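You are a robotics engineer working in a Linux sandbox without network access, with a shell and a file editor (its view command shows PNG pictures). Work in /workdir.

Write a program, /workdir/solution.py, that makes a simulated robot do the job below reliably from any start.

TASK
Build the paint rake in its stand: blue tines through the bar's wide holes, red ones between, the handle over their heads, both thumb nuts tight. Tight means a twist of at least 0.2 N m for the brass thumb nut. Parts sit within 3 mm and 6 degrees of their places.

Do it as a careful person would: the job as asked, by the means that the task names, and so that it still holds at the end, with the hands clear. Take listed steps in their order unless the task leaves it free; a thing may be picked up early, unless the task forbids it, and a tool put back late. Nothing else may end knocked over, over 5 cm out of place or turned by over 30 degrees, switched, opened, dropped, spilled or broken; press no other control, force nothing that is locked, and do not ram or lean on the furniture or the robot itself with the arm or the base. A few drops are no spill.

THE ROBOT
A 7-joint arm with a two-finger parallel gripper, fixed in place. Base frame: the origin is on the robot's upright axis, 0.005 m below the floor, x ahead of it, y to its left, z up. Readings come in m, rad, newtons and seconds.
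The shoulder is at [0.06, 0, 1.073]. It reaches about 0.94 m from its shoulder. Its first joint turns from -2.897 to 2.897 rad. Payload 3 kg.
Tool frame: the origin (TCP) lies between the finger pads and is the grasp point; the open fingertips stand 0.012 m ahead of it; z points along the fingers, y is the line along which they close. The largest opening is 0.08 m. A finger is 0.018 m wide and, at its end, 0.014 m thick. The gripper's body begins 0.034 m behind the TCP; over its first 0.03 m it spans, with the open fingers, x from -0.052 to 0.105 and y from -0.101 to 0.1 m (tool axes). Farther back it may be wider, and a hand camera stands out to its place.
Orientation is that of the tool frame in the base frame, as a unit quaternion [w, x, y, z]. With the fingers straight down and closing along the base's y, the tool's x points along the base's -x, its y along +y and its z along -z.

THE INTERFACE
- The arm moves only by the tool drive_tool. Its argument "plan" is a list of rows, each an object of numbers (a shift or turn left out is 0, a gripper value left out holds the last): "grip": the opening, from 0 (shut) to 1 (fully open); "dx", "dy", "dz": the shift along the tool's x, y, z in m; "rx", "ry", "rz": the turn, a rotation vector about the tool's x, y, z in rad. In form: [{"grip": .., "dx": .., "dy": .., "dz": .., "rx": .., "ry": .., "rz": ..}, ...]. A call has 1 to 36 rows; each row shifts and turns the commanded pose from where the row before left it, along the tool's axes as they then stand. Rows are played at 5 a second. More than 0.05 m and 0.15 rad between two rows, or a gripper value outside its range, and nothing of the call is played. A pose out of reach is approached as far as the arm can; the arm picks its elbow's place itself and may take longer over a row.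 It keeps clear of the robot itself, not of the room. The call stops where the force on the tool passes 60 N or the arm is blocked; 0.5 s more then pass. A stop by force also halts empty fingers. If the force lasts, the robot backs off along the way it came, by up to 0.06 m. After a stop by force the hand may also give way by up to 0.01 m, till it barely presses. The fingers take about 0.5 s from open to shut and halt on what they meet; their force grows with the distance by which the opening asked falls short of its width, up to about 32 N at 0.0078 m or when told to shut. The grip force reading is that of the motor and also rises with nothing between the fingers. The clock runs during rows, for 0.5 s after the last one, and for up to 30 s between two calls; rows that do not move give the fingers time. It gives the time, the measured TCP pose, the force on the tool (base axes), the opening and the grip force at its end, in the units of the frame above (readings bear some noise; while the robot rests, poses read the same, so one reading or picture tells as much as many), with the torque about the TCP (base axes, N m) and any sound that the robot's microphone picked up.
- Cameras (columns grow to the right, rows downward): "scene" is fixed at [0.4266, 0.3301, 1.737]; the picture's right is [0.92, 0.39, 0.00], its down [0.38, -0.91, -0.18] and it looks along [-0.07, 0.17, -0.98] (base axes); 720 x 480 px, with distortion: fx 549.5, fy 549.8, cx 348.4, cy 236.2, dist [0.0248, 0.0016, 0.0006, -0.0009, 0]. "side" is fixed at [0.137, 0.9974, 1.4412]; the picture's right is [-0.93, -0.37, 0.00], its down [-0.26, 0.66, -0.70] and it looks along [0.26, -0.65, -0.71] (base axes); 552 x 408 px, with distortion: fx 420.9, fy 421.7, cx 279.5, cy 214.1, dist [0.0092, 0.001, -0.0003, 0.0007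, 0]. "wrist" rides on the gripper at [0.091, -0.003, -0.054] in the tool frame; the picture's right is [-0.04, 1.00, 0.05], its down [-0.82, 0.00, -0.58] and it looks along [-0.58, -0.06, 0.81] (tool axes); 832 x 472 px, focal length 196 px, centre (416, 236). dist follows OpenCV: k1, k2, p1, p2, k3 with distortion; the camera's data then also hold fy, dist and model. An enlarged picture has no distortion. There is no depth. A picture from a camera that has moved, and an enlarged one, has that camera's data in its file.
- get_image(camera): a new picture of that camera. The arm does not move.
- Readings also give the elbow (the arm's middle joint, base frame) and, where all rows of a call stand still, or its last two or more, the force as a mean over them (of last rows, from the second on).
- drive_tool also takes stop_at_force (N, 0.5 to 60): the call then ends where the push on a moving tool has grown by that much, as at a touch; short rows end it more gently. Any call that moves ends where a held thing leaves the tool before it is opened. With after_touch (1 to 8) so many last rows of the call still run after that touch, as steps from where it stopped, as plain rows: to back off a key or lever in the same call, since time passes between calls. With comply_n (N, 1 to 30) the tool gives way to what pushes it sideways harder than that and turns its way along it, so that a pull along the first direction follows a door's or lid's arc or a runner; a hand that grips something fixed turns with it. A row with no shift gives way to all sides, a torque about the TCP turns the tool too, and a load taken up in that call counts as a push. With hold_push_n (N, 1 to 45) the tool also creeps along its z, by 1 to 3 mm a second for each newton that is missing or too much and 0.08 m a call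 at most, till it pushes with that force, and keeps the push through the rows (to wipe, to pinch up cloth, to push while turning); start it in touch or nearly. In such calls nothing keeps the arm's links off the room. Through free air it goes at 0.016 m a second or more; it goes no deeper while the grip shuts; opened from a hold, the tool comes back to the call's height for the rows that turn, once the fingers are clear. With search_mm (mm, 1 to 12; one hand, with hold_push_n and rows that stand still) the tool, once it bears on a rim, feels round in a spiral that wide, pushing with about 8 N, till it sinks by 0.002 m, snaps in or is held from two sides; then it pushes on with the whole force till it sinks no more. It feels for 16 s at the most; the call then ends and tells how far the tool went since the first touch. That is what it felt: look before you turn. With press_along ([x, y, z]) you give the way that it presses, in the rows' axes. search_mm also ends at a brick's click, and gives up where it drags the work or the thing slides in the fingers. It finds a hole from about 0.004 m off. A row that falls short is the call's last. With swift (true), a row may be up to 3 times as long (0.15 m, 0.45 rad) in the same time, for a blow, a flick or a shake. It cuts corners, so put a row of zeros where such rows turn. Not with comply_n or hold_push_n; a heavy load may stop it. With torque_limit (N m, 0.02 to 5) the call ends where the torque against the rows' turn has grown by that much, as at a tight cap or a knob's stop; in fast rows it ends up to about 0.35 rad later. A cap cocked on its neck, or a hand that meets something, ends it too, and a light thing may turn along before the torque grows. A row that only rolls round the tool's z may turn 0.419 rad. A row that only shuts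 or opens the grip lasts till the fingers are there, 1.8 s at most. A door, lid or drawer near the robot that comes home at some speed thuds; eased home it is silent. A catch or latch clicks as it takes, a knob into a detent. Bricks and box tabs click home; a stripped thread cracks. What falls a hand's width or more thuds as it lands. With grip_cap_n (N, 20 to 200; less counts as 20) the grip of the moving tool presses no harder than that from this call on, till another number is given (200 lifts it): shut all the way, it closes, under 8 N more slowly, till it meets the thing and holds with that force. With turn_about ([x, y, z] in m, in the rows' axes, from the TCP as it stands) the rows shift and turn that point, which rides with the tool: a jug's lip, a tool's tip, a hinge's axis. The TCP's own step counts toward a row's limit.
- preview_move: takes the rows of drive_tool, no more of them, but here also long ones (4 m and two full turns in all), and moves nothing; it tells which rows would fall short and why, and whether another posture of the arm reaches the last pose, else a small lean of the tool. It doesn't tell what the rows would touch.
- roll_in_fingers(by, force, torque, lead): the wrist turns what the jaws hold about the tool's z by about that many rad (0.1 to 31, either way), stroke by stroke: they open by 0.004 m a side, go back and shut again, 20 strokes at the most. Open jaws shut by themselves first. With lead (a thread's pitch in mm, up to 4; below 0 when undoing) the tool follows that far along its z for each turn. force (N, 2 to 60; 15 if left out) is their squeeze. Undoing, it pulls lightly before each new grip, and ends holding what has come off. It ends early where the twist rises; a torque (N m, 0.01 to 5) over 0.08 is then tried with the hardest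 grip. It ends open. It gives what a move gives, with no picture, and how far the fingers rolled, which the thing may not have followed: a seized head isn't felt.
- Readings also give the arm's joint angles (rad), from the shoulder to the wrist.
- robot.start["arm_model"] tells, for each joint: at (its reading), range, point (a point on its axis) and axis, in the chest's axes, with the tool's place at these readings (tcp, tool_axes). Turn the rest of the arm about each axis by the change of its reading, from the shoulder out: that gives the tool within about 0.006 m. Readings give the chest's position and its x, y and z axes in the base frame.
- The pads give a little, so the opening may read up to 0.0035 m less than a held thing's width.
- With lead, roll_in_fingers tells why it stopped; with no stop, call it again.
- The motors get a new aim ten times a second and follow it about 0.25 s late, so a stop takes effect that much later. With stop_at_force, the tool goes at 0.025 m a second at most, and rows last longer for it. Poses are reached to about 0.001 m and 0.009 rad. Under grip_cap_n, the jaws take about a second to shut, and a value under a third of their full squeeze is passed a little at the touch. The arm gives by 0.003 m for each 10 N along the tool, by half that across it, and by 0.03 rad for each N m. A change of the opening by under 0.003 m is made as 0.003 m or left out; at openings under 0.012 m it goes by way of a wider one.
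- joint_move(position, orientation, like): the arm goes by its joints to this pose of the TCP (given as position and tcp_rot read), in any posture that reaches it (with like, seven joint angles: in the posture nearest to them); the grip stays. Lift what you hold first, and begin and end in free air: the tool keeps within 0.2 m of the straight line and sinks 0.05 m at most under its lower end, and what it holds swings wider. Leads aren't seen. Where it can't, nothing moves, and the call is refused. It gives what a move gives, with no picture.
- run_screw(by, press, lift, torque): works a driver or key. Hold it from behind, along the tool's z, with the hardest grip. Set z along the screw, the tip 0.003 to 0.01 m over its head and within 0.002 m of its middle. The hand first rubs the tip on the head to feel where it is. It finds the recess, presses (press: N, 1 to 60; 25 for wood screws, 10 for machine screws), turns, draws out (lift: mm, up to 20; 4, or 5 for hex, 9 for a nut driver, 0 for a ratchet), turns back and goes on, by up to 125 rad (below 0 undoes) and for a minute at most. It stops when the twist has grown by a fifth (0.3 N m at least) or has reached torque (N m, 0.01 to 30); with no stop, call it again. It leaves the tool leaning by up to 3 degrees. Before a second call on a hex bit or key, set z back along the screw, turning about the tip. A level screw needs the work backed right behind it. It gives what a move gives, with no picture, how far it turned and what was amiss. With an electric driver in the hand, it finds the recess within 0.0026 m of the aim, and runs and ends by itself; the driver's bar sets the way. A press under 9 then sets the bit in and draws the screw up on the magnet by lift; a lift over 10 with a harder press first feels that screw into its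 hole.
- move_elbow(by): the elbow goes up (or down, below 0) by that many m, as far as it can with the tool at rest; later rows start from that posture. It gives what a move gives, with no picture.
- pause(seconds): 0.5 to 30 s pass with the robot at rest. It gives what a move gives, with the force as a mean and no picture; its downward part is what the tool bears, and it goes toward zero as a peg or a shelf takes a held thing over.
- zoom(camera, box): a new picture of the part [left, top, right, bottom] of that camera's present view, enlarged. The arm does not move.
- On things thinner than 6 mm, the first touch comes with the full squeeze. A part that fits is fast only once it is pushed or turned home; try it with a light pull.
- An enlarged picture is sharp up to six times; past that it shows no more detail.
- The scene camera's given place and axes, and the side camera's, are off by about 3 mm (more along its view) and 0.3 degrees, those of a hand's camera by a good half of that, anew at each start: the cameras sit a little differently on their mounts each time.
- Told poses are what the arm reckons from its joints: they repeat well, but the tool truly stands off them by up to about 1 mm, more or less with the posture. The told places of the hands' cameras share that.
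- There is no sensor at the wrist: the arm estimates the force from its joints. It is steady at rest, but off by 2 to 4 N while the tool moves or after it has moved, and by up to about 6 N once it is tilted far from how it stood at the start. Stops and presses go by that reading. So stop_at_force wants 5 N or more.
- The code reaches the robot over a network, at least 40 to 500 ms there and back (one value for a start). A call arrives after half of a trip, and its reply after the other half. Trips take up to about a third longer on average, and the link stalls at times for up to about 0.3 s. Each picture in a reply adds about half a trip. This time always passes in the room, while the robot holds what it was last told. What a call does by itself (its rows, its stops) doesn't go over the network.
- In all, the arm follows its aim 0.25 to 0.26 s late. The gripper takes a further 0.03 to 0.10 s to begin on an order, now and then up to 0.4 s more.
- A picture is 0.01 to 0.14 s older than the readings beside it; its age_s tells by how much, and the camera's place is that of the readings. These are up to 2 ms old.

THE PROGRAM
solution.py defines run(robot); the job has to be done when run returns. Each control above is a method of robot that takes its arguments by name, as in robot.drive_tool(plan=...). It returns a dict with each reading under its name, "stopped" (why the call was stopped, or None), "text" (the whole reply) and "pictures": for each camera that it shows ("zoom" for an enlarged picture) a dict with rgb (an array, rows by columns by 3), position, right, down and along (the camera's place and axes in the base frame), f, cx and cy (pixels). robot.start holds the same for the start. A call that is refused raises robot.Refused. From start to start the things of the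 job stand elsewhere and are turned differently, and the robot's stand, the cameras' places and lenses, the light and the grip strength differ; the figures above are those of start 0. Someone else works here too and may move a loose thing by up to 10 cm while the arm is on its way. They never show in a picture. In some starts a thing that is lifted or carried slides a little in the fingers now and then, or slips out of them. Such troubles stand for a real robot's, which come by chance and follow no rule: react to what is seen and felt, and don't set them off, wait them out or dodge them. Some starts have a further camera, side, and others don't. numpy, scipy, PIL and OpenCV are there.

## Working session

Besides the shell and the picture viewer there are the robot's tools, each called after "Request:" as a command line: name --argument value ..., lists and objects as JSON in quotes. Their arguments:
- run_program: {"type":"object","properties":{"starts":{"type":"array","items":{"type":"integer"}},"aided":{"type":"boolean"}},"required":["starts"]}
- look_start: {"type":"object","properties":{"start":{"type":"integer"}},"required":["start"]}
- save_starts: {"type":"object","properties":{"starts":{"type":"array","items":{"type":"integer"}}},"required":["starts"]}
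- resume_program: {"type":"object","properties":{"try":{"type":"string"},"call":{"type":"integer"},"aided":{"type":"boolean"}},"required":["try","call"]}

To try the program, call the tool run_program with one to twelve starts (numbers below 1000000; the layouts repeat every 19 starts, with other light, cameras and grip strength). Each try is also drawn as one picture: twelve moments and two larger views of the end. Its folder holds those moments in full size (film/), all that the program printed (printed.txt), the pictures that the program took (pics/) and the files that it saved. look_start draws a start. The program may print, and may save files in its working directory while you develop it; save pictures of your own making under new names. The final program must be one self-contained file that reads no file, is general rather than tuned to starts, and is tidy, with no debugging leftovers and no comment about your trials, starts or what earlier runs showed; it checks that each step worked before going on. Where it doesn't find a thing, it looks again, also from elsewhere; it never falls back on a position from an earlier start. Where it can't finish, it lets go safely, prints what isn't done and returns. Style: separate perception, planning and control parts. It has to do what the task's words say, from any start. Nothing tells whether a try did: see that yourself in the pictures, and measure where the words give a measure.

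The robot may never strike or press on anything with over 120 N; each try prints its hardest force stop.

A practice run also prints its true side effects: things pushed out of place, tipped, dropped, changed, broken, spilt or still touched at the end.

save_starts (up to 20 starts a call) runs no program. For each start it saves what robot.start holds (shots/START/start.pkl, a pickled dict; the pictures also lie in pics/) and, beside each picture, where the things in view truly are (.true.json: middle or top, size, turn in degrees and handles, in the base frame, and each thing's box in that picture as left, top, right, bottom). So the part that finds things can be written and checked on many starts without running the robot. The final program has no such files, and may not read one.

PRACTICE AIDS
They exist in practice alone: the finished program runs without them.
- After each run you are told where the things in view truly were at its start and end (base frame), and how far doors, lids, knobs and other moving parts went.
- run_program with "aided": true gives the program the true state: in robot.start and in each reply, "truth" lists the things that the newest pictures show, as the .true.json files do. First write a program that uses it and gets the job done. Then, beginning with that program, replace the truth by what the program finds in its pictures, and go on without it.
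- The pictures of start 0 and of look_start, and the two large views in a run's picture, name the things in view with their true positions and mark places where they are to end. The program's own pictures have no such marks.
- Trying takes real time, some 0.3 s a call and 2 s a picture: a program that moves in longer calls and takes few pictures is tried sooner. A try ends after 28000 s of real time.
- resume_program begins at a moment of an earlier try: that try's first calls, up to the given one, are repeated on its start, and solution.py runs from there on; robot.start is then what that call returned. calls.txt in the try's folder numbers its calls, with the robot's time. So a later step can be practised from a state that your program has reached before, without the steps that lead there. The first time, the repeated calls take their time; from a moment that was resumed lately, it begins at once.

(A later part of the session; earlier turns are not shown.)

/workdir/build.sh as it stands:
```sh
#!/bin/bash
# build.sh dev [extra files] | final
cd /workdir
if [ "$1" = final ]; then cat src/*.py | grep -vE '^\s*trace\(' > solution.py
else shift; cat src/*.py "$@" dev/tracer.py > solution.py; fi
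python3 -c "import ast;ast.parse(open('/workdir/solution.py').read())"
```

Request:
run_program --starts '[184,166,182,180,151,103,190,191,192,193,194,195]'

```text
start 184: the program ran to its end; ended at 801 s after 549 calls; force stops 0; side effects: none; picture: runs/054_start184/film.png
truly, at the start (base frame, m): grey rake stand middle [0.345, 0.649, 0.716], turned -45.0 degrees; rake bar middle [0.278, 0.558, 0.709], turned -27.0 degrees; broad blue tine middle [0.123, 0.717, 0.717], turned -37.0 degrees; fine red tine middle [0.097, 0.742, 0.717], turned 85.0 degrees; fine red tine middle [0.148, 0.691, 0.717], turned -116.0 degrees; fine red tine middle [0.151, 0.745, 0.717], turned -32.0 degrees; fine red tine middle [0.176, 0.72, 0.717], turned 80.0 degrees; broad blue tine middle [0.125, 0.771, 0.717], turned -173.0 degrees; rake handle middle [0.498, 0.458, 0.705], turned -31.0 degrees; brass thumb nut middle [0.533, 0.601, 0.695], turned -49.0 degrees; brass thumb nut middle [0.481, 0.554, 0.695], turned -84.0 degrees; brush pot middle [0.748, 0.286, 0.743], turned 29.0 degrees; white-tipped stir stick middle [0.519, 0.759, 0.756], turned -167.0 degrees
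truly, at the end (base frame, m): grey rake stand middle [0.345, 0.649, 0.716], turned -46.0 degrees; rake bar middle [0.345, 0.649, 0.755], turned -46.0 degrees; broad blue tine middle [0.302, 0.694, 0.733], turned -35.0 degrees; fine red tine middle [0.355, 0.64, 0.733], turned 10.0 degrees; fine red tine middle [0.319, 0.676, 0.733], turned -51.0 degrees; fine red tine middle [0.372, 0.622, 0.733], turned -35.0 degrees; fine red tine middle [0.337, 0.658, 0.733], turned 80.0 degrees; broad blue tine middle [0.389, 0.603, 0.733], turned -170.0 degrees; rake handle middle [0.346, 0.649, 0.774], turned -46.0 degrees; brass thumb nut middle [0.282, 0.714, 0.77], turned 31.0 degrees; brass thumb nut middle [0.408, 0.584, 0.769], turned 165.0 degrees; white-tipped stir stick middle [0.519, 0.759, 0.756], turned -167.0 degrees; white paint cup middle [0.536, 0.763, 0.736], turned -7.0 degrees; rubber dabber middle [0.355, 0.861, 0.728], turned -33.0 degrees; tine block middle [0.138, 0.733, 0.71], turned -45.0 degrees; teaspoon middle [0.252, 0.919, 0.698], turned -29.0 degrees
tine 4 (red): a move was cut short (stopped in row 4: the held thing left the tool; the commanded pose is now the measured one)
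the first nut: a move was cut short (stopped in row 6: the held thing left the tool; the commanded pose is now the measured one)
The nuts held twists of 0.32 and 0.34 N m.
The rake is built and both nuts are tight.

start 166: the program ran to its end; ended at 811 s after 482 calls; force stops 0; side effects: none; picture: runs/054_start166/film.png
truly, at the start (base frame, m): grey rake stand middle [0.701, 0.316, 0.951], turned -68.0 degrees; rake bar middle [0.581, 0.252, 0.942], turned -55.0 degrees; broad blue tine middle [0.55, 0.512, 0.953], turned -175.0 degrees; fine red tine middle [0.517, 0.538, 0.953], turned 109.0 degrees; fine red tine middle [0.582, 0.485, 0.953], turned 106.0 degrees; fine red tine middle [0.578, 0.547, 0.953], turned -74.0 degrees; fine red tine middle [0.611, 0.521, 0.953], turned 66.0 degrees; broad blue tine middle [0.546, 0.573, 0.953], turned 105.0 degrees; rake handle middle [0.82, 0.001, 0.937], turned -38.0 degrees; brass thumb nut middle [0.847, 0.187, 0.921], turned -44.0 degrees; brass thumb nut middle [0.891, 0.118, 0.921], turned -75.0 degrees; tine block middle [0.564, 0.529, 0.943], turned -39.0 degrees
truly, at the end (base frame, m): grey rake stand middle [0.7, 0.316, 0.951], turned -68.0 degrees; rake bar middle [0.7, 0.317, 1.007], turned -68.0 degrees; broad blue tine middle [0.673, 0.384, 0.976], turned -169.0 degrees; fine red tine middle [0.684, 0.358, 0.976], turned 139.0 degrees; fine red tine middle [0.694, 0.33, 0.976], turned 135.0 degrees; fine red tine middle [0.706, 0.303, 0.976], turned -82.0 degrees; fine red tine middle [0.717, 0.276, 0.976], turned 85.0 degrees; broad blue tine middle [0.727, 0.25, 0.976], turned 102.0 degrees; rake handle middle [0.701, 0.316, 1.033], turned 112.0 degrees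; brass thumb nut middle [0.661, 0.413, 1.027], turned -167.0 degrees; brass thumb nut middle [0.739, 0.22, 1.027], turned -13.0 degrees; white-tipped stir stick middle [0.921, 0.353, 0.99], turned 166.0 degrees; rubber dabber middle [0.805, 0.485, 0.96], turned -49.0 degrees; white paint cup middle [0.94, 0.348, 0.967], turned -34.0 degrees; teaspoon middle [0.709, 0.583, 0.926], turned -45.0 degrees; tine block middle [0.564, 0.529, 0.943], turned -38.0 degrees
The nuts held twists of 0.62 and 0.40 N m.
The rake is built and both nuts are tight.

start 182: the program ran to its end; ended at 786 s after 510 calls; force stops 0; side effects: none; picture: runs/054_start182/film.png
truly, at the start (base frame, m): grey rake stand middle [0.547, 0.351, 0.83], turned -42.0 degrees; rake bar middle [0.393, 0.306, 0.822], turned -62.0 degrees; broad blue tine middle [0.304, 0.491, 0.831], turned 0.0 degrees; fine red tine middle [0.283, 0.524, 0.831], turned -3.0 degrees; fine red tine middle [0.324, 0.457, 0.831], turned 19.0 degrees; fine red tine middle [0.34, 0.513, 0.831], turned 23.0 degrees; fine red tine middle [0.361, 0.48, 0.831], turned 1.0 degrees; broad blue tine middle [0.32, 0.547, 0.831], turned -8.0 degrees; rake handle middle [0.593, 0.081, 0.818], turned -44.0 degrees; brass thumb nut middle [0.497, 0.248, 0.806], turned -47.0 degrees; brass thumb nut middle [0.623, 0.151, 0.806], turned -79.0 degrees; white-tipped stir stick middle [0.757, 0.299, 0.86], turned 149.0 degrees; tine block middle [0.322, 0.502, 0.823], turned -58.0 degrees; white paint cup middle [0.771, 0.29, 0.842], turned -51.0 degrees; rubber dabber middle [0.539, 0.526, 0.842], turned -97.0 degrees
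truly, at the end (base frame, m): grey rake stand middle [0.547, 0.351, 0.83], turned -42.0 degrees; rake bar middle [0.547, 0.351, 0.874], turned -43.0 degrees; broad blue tine middle [0.496, 0.398, 0.849], turned -22.0 degrees; fine red tine middle [0.557, 0.341, 0.849], turned -45.0 degrees; fine red tine middle [0.517, 0.379, 0.849], turned -23.0 degrees; fine red tine middle [0.578, 0.323, 0.849], turned 21.0 degrees; fine red tine middle [0.537, 0.36, 0.849], turned 11.0 degrees; broad blue tine middle [0.598, 0.304, 0.849], turned -7.0 degrees; rake handle middle [0.547, 0.351, 0.895], turned -43.0 degrees; brass thumb nut middle [0.62, 0.284, 0.89], turned 170.0 degrees; brass thumb nut middle [0.474, 0.418, 0.89], turned 169.0 degrees; tall clear cup middle [0.753, 0.395, 0.857], turned -113.0 degrees; rubber dabber middle [0.539, 0.526, 0.842], turned -97.0 degrees; white-tipped stir stick middle [0.757, 0.299, 0.86], turned 149.0 degrees; plastic paint spreader middle [0.616, 0.522, 0.807], turned -95.0 degrees; white paint cup middle [0.771, 0.29, 0.842], turned -51.0 degrees
the second nut: a move was cut short (stopped in row 5: the held thing left the tool; the commanded pose is now the measured one)
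the second nut: a move was cut short (stopped in row 4: the held thing left the tool; the commanded pose is now the measured one)
The nuts held twists of 0.57 and 0.40 N m.
The rake is built and both nuts are tight.

start 180: the program ran to its end; ended at 792 s after 454 calls; force stops 0; side effects: none; picture: runs/054_start180/film.png
truly, at the start (base frame, m): grey rake stand middle [0.376, 0.548, 0.789], turned 129.0 degrees; rake bar middle [0.214, 0.505, 0.781], turned -30.0 degrees; broad blue tine middle [0.139, 0.71, 0.791], turned -39.0 degrees; fine red tine middle [0.113, 0.745, 0.791], turned 41.0 degrees; fine red tine middle [0.165, 0.674, 0.791], turned -84.0 degrees; fine red tine middle [0.178, 0.738, 0.791], turned 155.0 degrees; fine red tine middle [0.204, 0.703, 0.791], turned -61.0 degrees; broad blue tine middle [0.152, 0.774, 0.791], turned 83.0 degrees; rake handle middle [0.591, 0.282, 0.777], turned -21.0 degrees; brass thumb nut middle [0.567, 0.419, 0.764], turned 64.0 degrees; brass thumb nut middle [0.624, 0.385, 0.764], turned 12.0 degrees; tine block middle [0.159, 0.724, 0.782], turned -54.0 degrees
truly, at the end (base frame, m): grey rake stand middle [0.376, 0.547, 0.789], turned 129.0 degrees; rake bar middle [0.376, 0.547, 0.836], turned -52.0 degrees; broad blue tine middle [0.328, 0.607, 0.81], turned -82.0 degrees; fine red tine middle [0.386, 0.535, 0.81], turned -11.0 degrees; fine red tine middle [0.347, 0.584, 0.81], turned -133.0 degrees; fine red tine middle [0.405, 0.512, 0.81], turned 155.0 degrees; fine red tine middle [0.367, 0.559, 0.81], turned -52.0 degrees; broad blue tine middle [0.424, 0.487, 0.81], turned 78.0 degrees; rake handle middle [0.376, 0.547, 0.858], turned -51.0 degrees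; brass thumb nut middle [0.444, 0.461, 0.852], turned 8.0 degrees; brass thumb nut middle [0.308, 0.633, 0.853], turned 32.0 degrees; white-tipped stir stick middle [0.55, 0.65, 0.83], turned 146.0 degrees; white paint cup middle [0.566, 0.639, 0.809], turned -54.0 degrees; rubber dabber middle [0.378, 0.761, 0.798], turned -41.0 degrees; plastic paint spreader middle [0.43, 0.832, 0.764], turned -39.0 degrees; tine block middle [0.159, 0.725, 0.782], turned -54.0 degrees
The nuts held twists of 0.66 and 0.53 N m.
The rake is built and both nuts are tight.

start 151: the program ran to its end; ended at 762 s after 600 calls; force stops 0; side effects: none; picture: runs/054_start151/film.png
truly, at the start (base frame, m): grey rake stand middle [0.365, 0.473, 0.798], turned -36.0 degrees; rake bar middle [0.318, 0.381, 0.79], turned -46.0 degrees; broad blue tine middle [0.243, 0.619, 0.8], turned -85.0 degrees; fine red tine middle [0.218, 0.645, 0.8], turned -34.0 degrees; fine red tine middle [0.267, 0.594, 0.8], turned 19.0 degrees; fine red tine middle [0.271, 0.646, 0.8], turned 16.0 degrees; fine red tine middle [0.295, 0.621, 0.8], turned -158.0 degrees; broad blue tine middle [0.246, 0.672, 0.8], turned -100.0 degrees; rake handle middle [0.508, 0.209, 0.785], turned -49.0 degrees; brass thumb nut middle [0.512, 0.318, 0.772], turned -101.0 degrees; brass thumb nut middle [0.538, 0.403, 0.772], turned -49.0 degrees; brush pot middle [0.749, 0.151, 0.818], turned 138.0 degrees; white-tipped stir stick middle [0.587, 0.516, 0.832], turned 161.0 degrees; white paint cup middle [0.604, 0.51, 0.812], turned -39.0 degrees
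truly, at the end (base frame, m): grey rake stand middle [0.37, 0.469, 0.798], turned -36.0 degrees; rake bar middle [0.37, 0.469, 0.847], turned -36.0 degrees; broad blue tine middle [0.321, 0.505, 0.82], turned -117.0 degrees; fine red tine middle [0.361, 0.476, 0.82], turned -92.0 degrees; fine red tine middle [0.341, 0.49, 0.82], turned 131.0 degrees; fine red tine middle [0.401, 0.447, 0.82], turned 18.0 degrees; fine red tine middle [0.381, 0.461, 0.82], turned -158.0 degrees; broad blue tine middle [0.421, 0.433, 0.82], turned -82.0 degrees; rake handle middle [0.371, 0.469, 0.87], turned -36.0 degrees; brass thumb nut middle [0.442, 0.417, 0.864], turned -58.0 degrees; brass thumb nut middle [0.299, 0.521, 0.865], turned 122.0 degrees; white-tipped stir stick middle [0.587, 0.516, 0.832], turned 161.0 degrees; rubber dabber middle [0.451, 0.643, 0.803], turned -48.0 degrees; tine block middle [0.257, 0.633, 0.791], turned -46.0 degrees; white paint cup middle [0.604, 0.51, 0.812], turned -39.0 degrees; teaspoon middle [0.363, 0.728, 0.775], turned -44.0 degrees
the first nut: a move was cut short (stopped in row 9: the held thing left the tool; the commanded pose is now the measured one)
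The nuts held twists of 0.28 and 0.31 N m.
The rake is built and both nuts are tight.

start 103: the program ran to its end; ended at 677 s after 387 calls; force stops 0; side effects: none; picture: runs/054_start103/film.png
truly, at the start (base frame, m): grey rake stand middle [0.427, 0.474, 0.916], turned -41.0 degrees; rake bar middle [0.322, 0.437, 0.906], turned -38.0 degrees; broad blue tine middle [0.217, 0.642, 0.918], turned -174.0 degrees; fine red tine middle [0.186, 0.673, 0.918], turned -135.0 degrees; fine red tine middle [0.247, 0.611, 0.918], turned -47.0 degrees; fine red tine middle [0.251, 0.676, 0.918], turned 35.0 degrees; fine red tine middle [0.282, 0.645, 0.918], turned -119.0 degrees; broad blue tine middle [0.22, 0.707, 0.918], turned 135.0 degrees; rake handle middle [0.581, 0.17, 0.901], turned -41.0 degrees; brass thumb nut middle [0.603, 0.422, 0.886], turned -22.0 degrees; brass thumb nut middle [0.62, 0.286, 0.886], turned -39.0 degrees; tine block middle [0.234, 0.659, 0.907], turned -45.0 degrees; rubber dabber middle [0.441, 0.684, 0.928], turned -37.0 degrees; teaspoon middle [0.333, 0.755, 0.89], turned -33.0 degrees; fork middle [0.373, 0.774, 0.893], turned -37.0 degrees; tool tray middle [0.403, 0.781, 0.886], turned -37.0 degrees
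truly, at the end (base frame, m): grey rake stand middle [0.427, 0.475, 0.916], turned -41.0 degrees; rake bar middle [0.428, 0.474, 0.972], turned -41.0 degrees; broad blue tine middle [0.37, 0.524, 0.941], turned 151.0 degrees; fine red tine middle [0.44, 0.464, 0.941], turned 174.0 degrees; fine red tine middle [0.393, 0.504, 0.941], turned -94.0 degrees; fine red tine middle [0.463, 0.444, 0.941], turned 37.0 degrees; fine red tine middle [0.416, 0.483, 0.941], turned -128.0 degrees; broad blue tine middle [0.486, 0.423, 0.941], turned 136.0 degrees; rake handle middle [0.428, 0.474, 0.998], turned -41.0 degrees; brass thumb nut middle [0.345, 0.546, 0.992], turned 25.0 degrees; brass thumb nut middle [0.51, 0.402, 0.991], turned -87.0 degrees; white-tipped stir stick middle [0.619, 0.6, 0.946], turned 143.0 degrees; rubber dabber middle [0.441, 0.684, 0.928], turned -37.0 degrees; white paint cup middle [0.634, 0.589, 0.926], turned -57.0 degrees; tine block middle [0.234, 0.659, 0.907], turned -45.0 degrees; teaspoon middle [0.333, 0.755, 0.89], turned -33.0 degrees
the handle: the part does not lie as it was seen
The nuts held twists of 0.39 and 0.49 N m.
The rake is built and both nuts are tight.

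start 190: the program ran to its end; ended at 692 s after 470 calls; force stops 0; side effects: none; picture: runs/054_start190/film.png
truly, at the start (base frame, m): grey rake stand middle [0.459, 0.591, 0.756], turned -28.0 degrees; rake bar middle [0.61, 0.335, 0.748], turned 145.0 degrees; broad blue tine middle [0.248, 0.681, 0.757], turned -91.0 degrees; fine red tine middle [0.224, 0.708, 0.757], turned 120.0 degrees; fine red tine middle [0.272, 0.655, 0.757], turned -164.0 degrees; fine red tine middle [0.277, 0.708, 0.757], turned 4.0 degrees; fine red tine middle [0.301, 0.682, 0.757], turned 27.0 degrees; broad blue tine middle [0.253, 0.735, 0.757], turned 152.0 degrees; rake handle middle [0.342, 0.478, 0.745], turned -34.0 degrees; brass thumb nut middle [0.67, 0.47, 0.733], turned -23.0 degrees; brass thumb nut middle [0.619, 0.545, 0.733], turned 6.0 degrees; tine block middle [0.263, 0.695, 0.749], turned -47.0 degrees
truly, at the end (base frame, m): grey rake stand middle [0.46, 0.59, 0.756], turned -28.0 degrees; rake bar middle [0.46, 0.59, 0.799], turned 151.0 degrees; broad blue tine middle [0.405, 0.62, 0.775], turned -84.0 degrees; fine red tine middle [0.472, 0.584, 0.775], turned 49.0 degrees; fine red tine middle [0.427, 0.608, 0.775], turned 137.0 degrees; fine red tine middle [0.493, 0.572, 0.775], turned 32.0 degrees; fine red tine middle [0.45, 0.596, 0.775], turned 51.0 degrees; broad blue tine middle [0.516, 0.56, 0.775], turned 151.0 degrees; rake handle middle [0.461, 0.59, 0.819], turned -29.0 degrees; brass thumb nut middle [0.381, 0.633, 0.814], turned 154.0 degrees; brass thumb nut middle [0.539, 0.547, 0.814], turned 126.0 degrees; white-tipped stir stick middle [0.687, 0.638, 0.792], turned 179.0 degrees; rubber dabber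 middle [0.528, 0.783, 0.764], turned 2.0 degrees; teaspoon middle [0.402, 0.77, 0.736], turned 6.0 degrees; tall clear cup middle [0.65, 0.754, 0.775], turned -80.0 degrees; white paint cup middle [0.705, 0.637, 0.772], turned -21.0 degrees
The nuts held twists of 0.37 and 0.40 N m.
The rake is built and both nuts are tight.

start 191: the program ran to its end; ended at 676 s after 439 calls; force stops 0; side effects: none; picture: runs/054_start191/film.png
truly, at the start (base frame, m): grey rake stand middle [0.571, 0.33, 0.855], turned -63.0 degrees; rake bar middle [0.452, 0.329, 0.847], turned -58.0 degrees; broad blue tine middle [0.395, 0.508, 0.857], turned -4.0 degrees; fine red tine middle [0.371, 0.54, 0.857], turned -50.0 degrees; fine red tine middle [0.42, 0.477, 0.857], turned -81.0 degrees; fine red tine middle [0.43, 0.535, 0.857], turned -133.0 degrees; fine red tine middle [0.455, 0.504, 0.857], turned 88.0 degrees; broad blue tine middle [0.405, 0.567, 0.857], turned 116.0 degrees; rake handle middle [0.608, 0.064, 0.843], turned -62.0 degrees; brass thumb nut middle [0.73, 0.175, 0.831], turned -38.0 degrees; brass thumb nut middle [0.66, 0.08, 0.831], turned -85.0 degrees
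truly, at the end (base frame, m): grey rake stand middle [0.575, 0.331, 0.855], turned -66.0 degrees; rake bar middle [0.575, 0.33, 0.9], turned -66.0 degrees; broad blue tine middle [0.547, 0.394, 0.875], turned 24.0 degrees; fine red tine middle [0.57, 0.343, 0.875], turned 1.0 degrees; fine red tine middle [0.558, 0.369, 0.875], turned -154.0 degrees; fine red tine middle [0.592, 0.292, 0.875], turned -137.0 degrees; fine red tine middle [0.581, 0.317, 0.875], turned 97.0 degrees; broad blue tine middle [0.604, 0.266, 0.875], turned 114.0 degrees; rake handle middle [0.576, 0.33, 0.921], turned -66.0 degrees; brass thumb nut middle [0.534, 0.421, 0.916], turned -120.0 degrees; brass thumb nut middle [0.616, 0.239, 0.916], turned -157.0 degrees; rubber dabber middle [0.671, 0.503, 0.87], turned -64.0 degrees; white-tipped stir stick middle [0.841, 0.332, 0.889], turned 82.0 degrees; white paint cup middle [0.838, 0.315, 0.87], turned -118.0 degrees; plastic paint spreader middle [0.745, 0.546, 0.833], turned -62.0 degrees; tine block middle [0.414, 0.522, 0.848], turned -52.0 degrees
The nuts held twists of 0.79 and 0.39 N m.
The rake is built and both nuts are tight.

start 192: the program ran to its end; ended at 681 s after 451 calls; force stops 0; side effects: none; picture: runs/054_start192/film.png
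truly, at the start (base frame, m): grey rake stand middle [0.388, 0.603, 0.749], turned -34.0 degrees; rake bar middle [0.343, 0.526, 0.742], turned -33.0 degrees; broad blue tine middle [0.181, 0.726, 0.751], turned -104.0 degrees; fine red tine middle [0.145, 0.734, 0.751], turned 125.0 degrees; fine red tine middle [0.218, 0.719, 0.751], turned 169.0 degrees; fine red tine middle [0.189, 0.766, 0.751], turned -108.0 degrees; fine red tine middle [0.226, 0.759, 0.751], turned 77.0 degrees; broad blue tine middle [0.153, 0.773, 0.751], turned -86.0 degrees; rake handle middle [0.57, 0.372, 0.738], turned -29.0 degrees; brass thumb nut middle [0.644, 0.558, 0.727], turned 21.0 degrees; brass thumb nut middle [0.6, 0.433, 0.727], turned 29.0 degrees; white-tipped stir stick middle [0.56, 0.661, 0.786], turned 152.0 degrees; white paint cup middle [0.576, 0.653, 0.767], turned -48.0 degrees
truly, at the end (base frame, m): grey rake stand middle [0.391, 0.602, 0.749], turned -34.0 degrees; rake bar middle [0.391, 0.601, 0.791], turned -35.0 degrees; broad blue tine middle [0.339, 0.638, 0.768], turned -91.0 degrees; fine red tine middle [0.381, 0.608, 0.768], turned 176.0 degrees; fine red tine middle [0.36, 0.623, 0.768], turned -153.0 degrees; fine red tine middle [0.424, 0.579, 0.768], turned -117.0 degrees; fine red tine middle [0.403, 0.594, 0.768], turned 66.0 degrees; broad blue tine middle [0.445, 0.564, 0.768], turned -90.0 degrees; rake handle middle [0.392, 0.601, 0.811], turned -35.0 degrees; brass thumb nut middle [0.316, 0.654, 0.807], turned 80.0 degrees; brass thumb nut middle [0.467, 0.548, 0.807], turned 38.0 degrees; white-tipped stir stick middle [0.56, 0.661, 0.786], turned 152.0 degrees; white paint cup middle [0.576, 0.653, 0.767], turned -48.0 degrees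; rubber dabber middle [0.415, 0.818, 0.76], turned -29.0 degrees; tall clear cup middle [0.585, 0.807, 0.771], turned -88.0 degrees; tine block middle [0.186, 0.747, 0.743], turned -11.0 degrees
The nuts held twists of 0.59 and 0.43 N m.
The rake is built and both nuts are tight.

start 193: the program ran to its end; ended at 809 s after 481 calls; force stops 0; side effects: none; picture: runs/054_start193/film.png
truly, at the start (base frame, m): grey rake stand middle [0.464, 0.527, 0.826], turned -31.0 degrees; rake bar middle [0.346, 0.417, 0.818], turned -44.0 degrees; broad blue tine middle [0.232, 0.655, 0.828], turned -36.0 degrees; fine red tine middle [0.202, 0.687, 0.828], turned -45.0 degrees; fine red tine middle [0.262, 0.623, 0.828], turned 105.0 degrees; fine red tine middle [0.267, 0.688, 0.828], turned -20.0 degrees; fine red tine middle [0.297, 0.656, 0.828], turned -6.0 degrees; broad blue tine middle [0.237, 0.72, 0.828], turned 168.0 degrees; rake handle middle [0.639, 0.188, 0.814], turned -35.0 degrees; brass thumb nut middle [0.642, 0.331, 0.8], turned -102.0 degrees; brass thumb nut middle [0.672, 0.262, 0.8], turned 69.0 degrees; tine block middle [0.25, 0.672, 0.819], turned -47.0 degrees
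truly, at the end (base frame, m): grey rake stand middle [0.464, 0.527, 0.826], turned -31.0 degrees; rake bar middle [0.464, 0.527, 0.876], turned -32.0 degrees; broad blue tine middle [0.398, 0.567, 0.848], turned -59.0 degrees; fine red tine middle [0.477, 0.519, 0.848], turned -86.0 degrees; fine red tine middle [0.425, 0.551, 0.848], turned 65.0 degrees; fine red tine middle [0.503, 0.503, 0.848], turned -18.0 degrees; fine red tine middle [0.451, 0.535, 0.848], turned -20.0 degrees; broad blue tine middle [0.529, 0.487, 0.848], turned 167.0 degrees; rake handle middle [0.465, 0.527, 0.899], turned -32.0 degrees; brass thumb nut middle [0.557, 0.47, 0.894], turned -108.0 degrees; brass thumb nut middle [0.37, 0.585, 0.895], turned -11.0 degrees; white-tipped stir stick middle [0.652, 0.556, 0.866], turned 157.0 degrees; rubber dabber middle [0.462, 0.694, 0.832], turned -65.0 degrees; white paint cup middle [0.67, 0.549, 0.845], turned -43.0 degrees; plastic paint spreader middle [0.548, 0.74, 0.8], turned -63.0 degrees; tall clear cup middle [0.695, 0.699, 0.85], turned -25.0 degrees
the bar in the stand: a move was cut short (stopped in row 6: the held thing left the tool; the commanded pose is now the measured one)
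the handle: the part does not lie as it was seen
The nuts held twists of 0.51 and 0.38 N m.
The rake is built and both nuts are tight.

start 194: the program ran to its end; ended at 807 s after 488 calls; force stops 0; side effects: none; picture: runs/054_start194/film.png
truly, at the start (base frame, m): grey rake stand middle [0.38, 0.692, 0.774], turned -32.0 degrees; rake bar middle [0.303, 0.555, 0.767], turned -31.0 degrees; broad blue tine middle [0.145, 0.715, 0.776], turned 72.0 degrees; fine red tine middle [0.117, 0.741, 0.776], turned 106.0 degrees; fine red tine middle [0.174, 0.69, 0.776], turned 47.0 degrees; fine red tine middle [0.173, 0.747, 0.776], turned -151.0 degrees; fine red tine middle [0.202, 0.721, 0.776], turned -151.0 degrees; broad blue tine middle [0.145, 0.772, 0.776], turned 82.0 degrees; rake handle middle [0.573, 0.405, 0.763], turned -37.0 degrees; brass thumb nut middle [0.543, 0.609, 0.75], turned -33.0 degrees; brass thumb nut middle [0.62, 0.516, 0.75], turned -53.0 degrees; white-tipped stir stick middle [0.617, 0.727, 0.804], turned 172.0 degrees; tine block middle [0.159, 0.731, 0.768], turned -42.0 degrees
truly, at the end (base frame, m): grey rake stand middle [0.381, 0.692, 0.774], turned -32.0 degrees; rake bar middle [0.381, 0.691, 0.821], turned -32.0 degrees; broad blue tine middle [0.325, 0.727, 0.795], turned 45.0 degrees; fine red tine middle [0.393, 0.684, 0.795], turned 51.0 degrees; fine red tine middle [0.348, 0.712, 0.795], turned -14.0 degrees; fine red tine middle [0.416, 0.67, 0.795], turned -155.0 degrees; fine red tine middle [0.371, 0.698, 0.795], turned -154.0 degrees; broad blue tine middle [0.439, 0.655, 0.795], turned 87.0 degrees; rake handle middle [0.382, 0.691, 0.843], turned -32.0 degrees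; brass thumb nut middle [0.3, 0.742, 0.838], turned -177.0 degrees; brass thumb nut middle [0.462, 0.64, 0.837], turned 62.0 degrees; rubber dabber middle [0.434, 0.888, 0.785], turned 5.0 degrees; white-tipped stir stick middle [0.617, 0.727, 0.804], turned 172.0 degrees; teaspoon middle [0.316, 0.869, 0.753], turned 9.0 degrees; fork middle [0.331, 0.905, 0.755], turned 5.0 degrees; white paint cup middle [0.633, 0.724, 0.786], turned -28.0 degrees
the handle: the part does not lie as it was seen
The nuts held twists of 0.36 and 0.42 N m.
The rake is built and both nuts are tight.

start 195: the program ran to its end; ended at 649 s after 407 calls; force stops 0; side effects: none; picture: runs/054_start195/film.png
truly, at the start (base frame, m): grey rake stand middle [0.48, 0.446, 0.887], turned -40.0 degrees; rake bar middle [0.311, 0.455, 0.878], turned -36.0 degrees; broad blue tine middle [0.31, 0.618, 0.889], turned -84.0 degrees; fine red tine middle [0.277, 0.639, 0.889], turned -28.0 degrees; fine red tine middle [0.343, 0.597, 0.889], turned -67.0 degrees; fine red tine middle [0.333, 0.654, 0.889], turned 125.0 degrees; fine red tine middle [0.366, 0.633, 0.889], turned -167.0 degrees; broad blue tine middle [0.3, 0.675, 0.889], turned 71.0 degrees; rake handle middle [0.541, 0.295, 0.874], turned -37.0 degrees; brass thumb nut middle [0.678, 0.351, 0.86], turned -25.0 degrees; brass thumb nut middle [0.619, 0.328, 0.86], turned 3.0 degrees; tine block middle [0.322, 0.636, 0.879], turned -33.0 degrees
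truly, at the end (base frame, m): grey rake stand middle [0.479, 0.446, 0.887], turned -40.0 degrees; rake bar middle [0.479, 0.447, 0.937], turned -40.0 degrees; broad blue tine middle [0.427, 0.492, 0.909], turned -54.0 degrees; fine red tine middle [0.468, 0.456, 0.909], turned 18.0 degrees; fine red tine middle [0.448, 0.474, 0.909], turned -18.0 degrees; fine red tine middle [0.51, 0.42, 0.909], turned 131.0 degrees; fine red tine middle [0.489, 0.438, 0.909], turned -165.0 degrees; broad blue tine middle [0.531, 0.403, 0.909], turned 72.0 degrees; rake handle middle [0.479, 0.448, 0.961], turned -40.0 degrees; brass thumb nut middle [0.405, 0.51, 0.956], turned -93.0 degrees; brass thumb nut middle [0.553, 0.384, 0.956], turned -36.0 degrees; white-tipped stir stick middle [0.666, 0.547, 0.919], turned 112.0 degrees; white paint cup middle [0.672, 0.53, 0.899], turned -88.0 degrees; rubber dabber middle [0.515, 0.654, 0.902], turned -65.0 degrees; tine block middle [0.322, 0.636, 0.879], turned -33.0 degrees; plastic paint spreader middle [0.591, 0.696, 0.861], turned -63.0 degrees
the handle: a move was cut short (stopped in row 5: the held thing left the tool; the commanded pose is now the measured one)
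The nuts held twists of 0.53 and 0.39 N m.
The rake is built and both nuts are tight.
```

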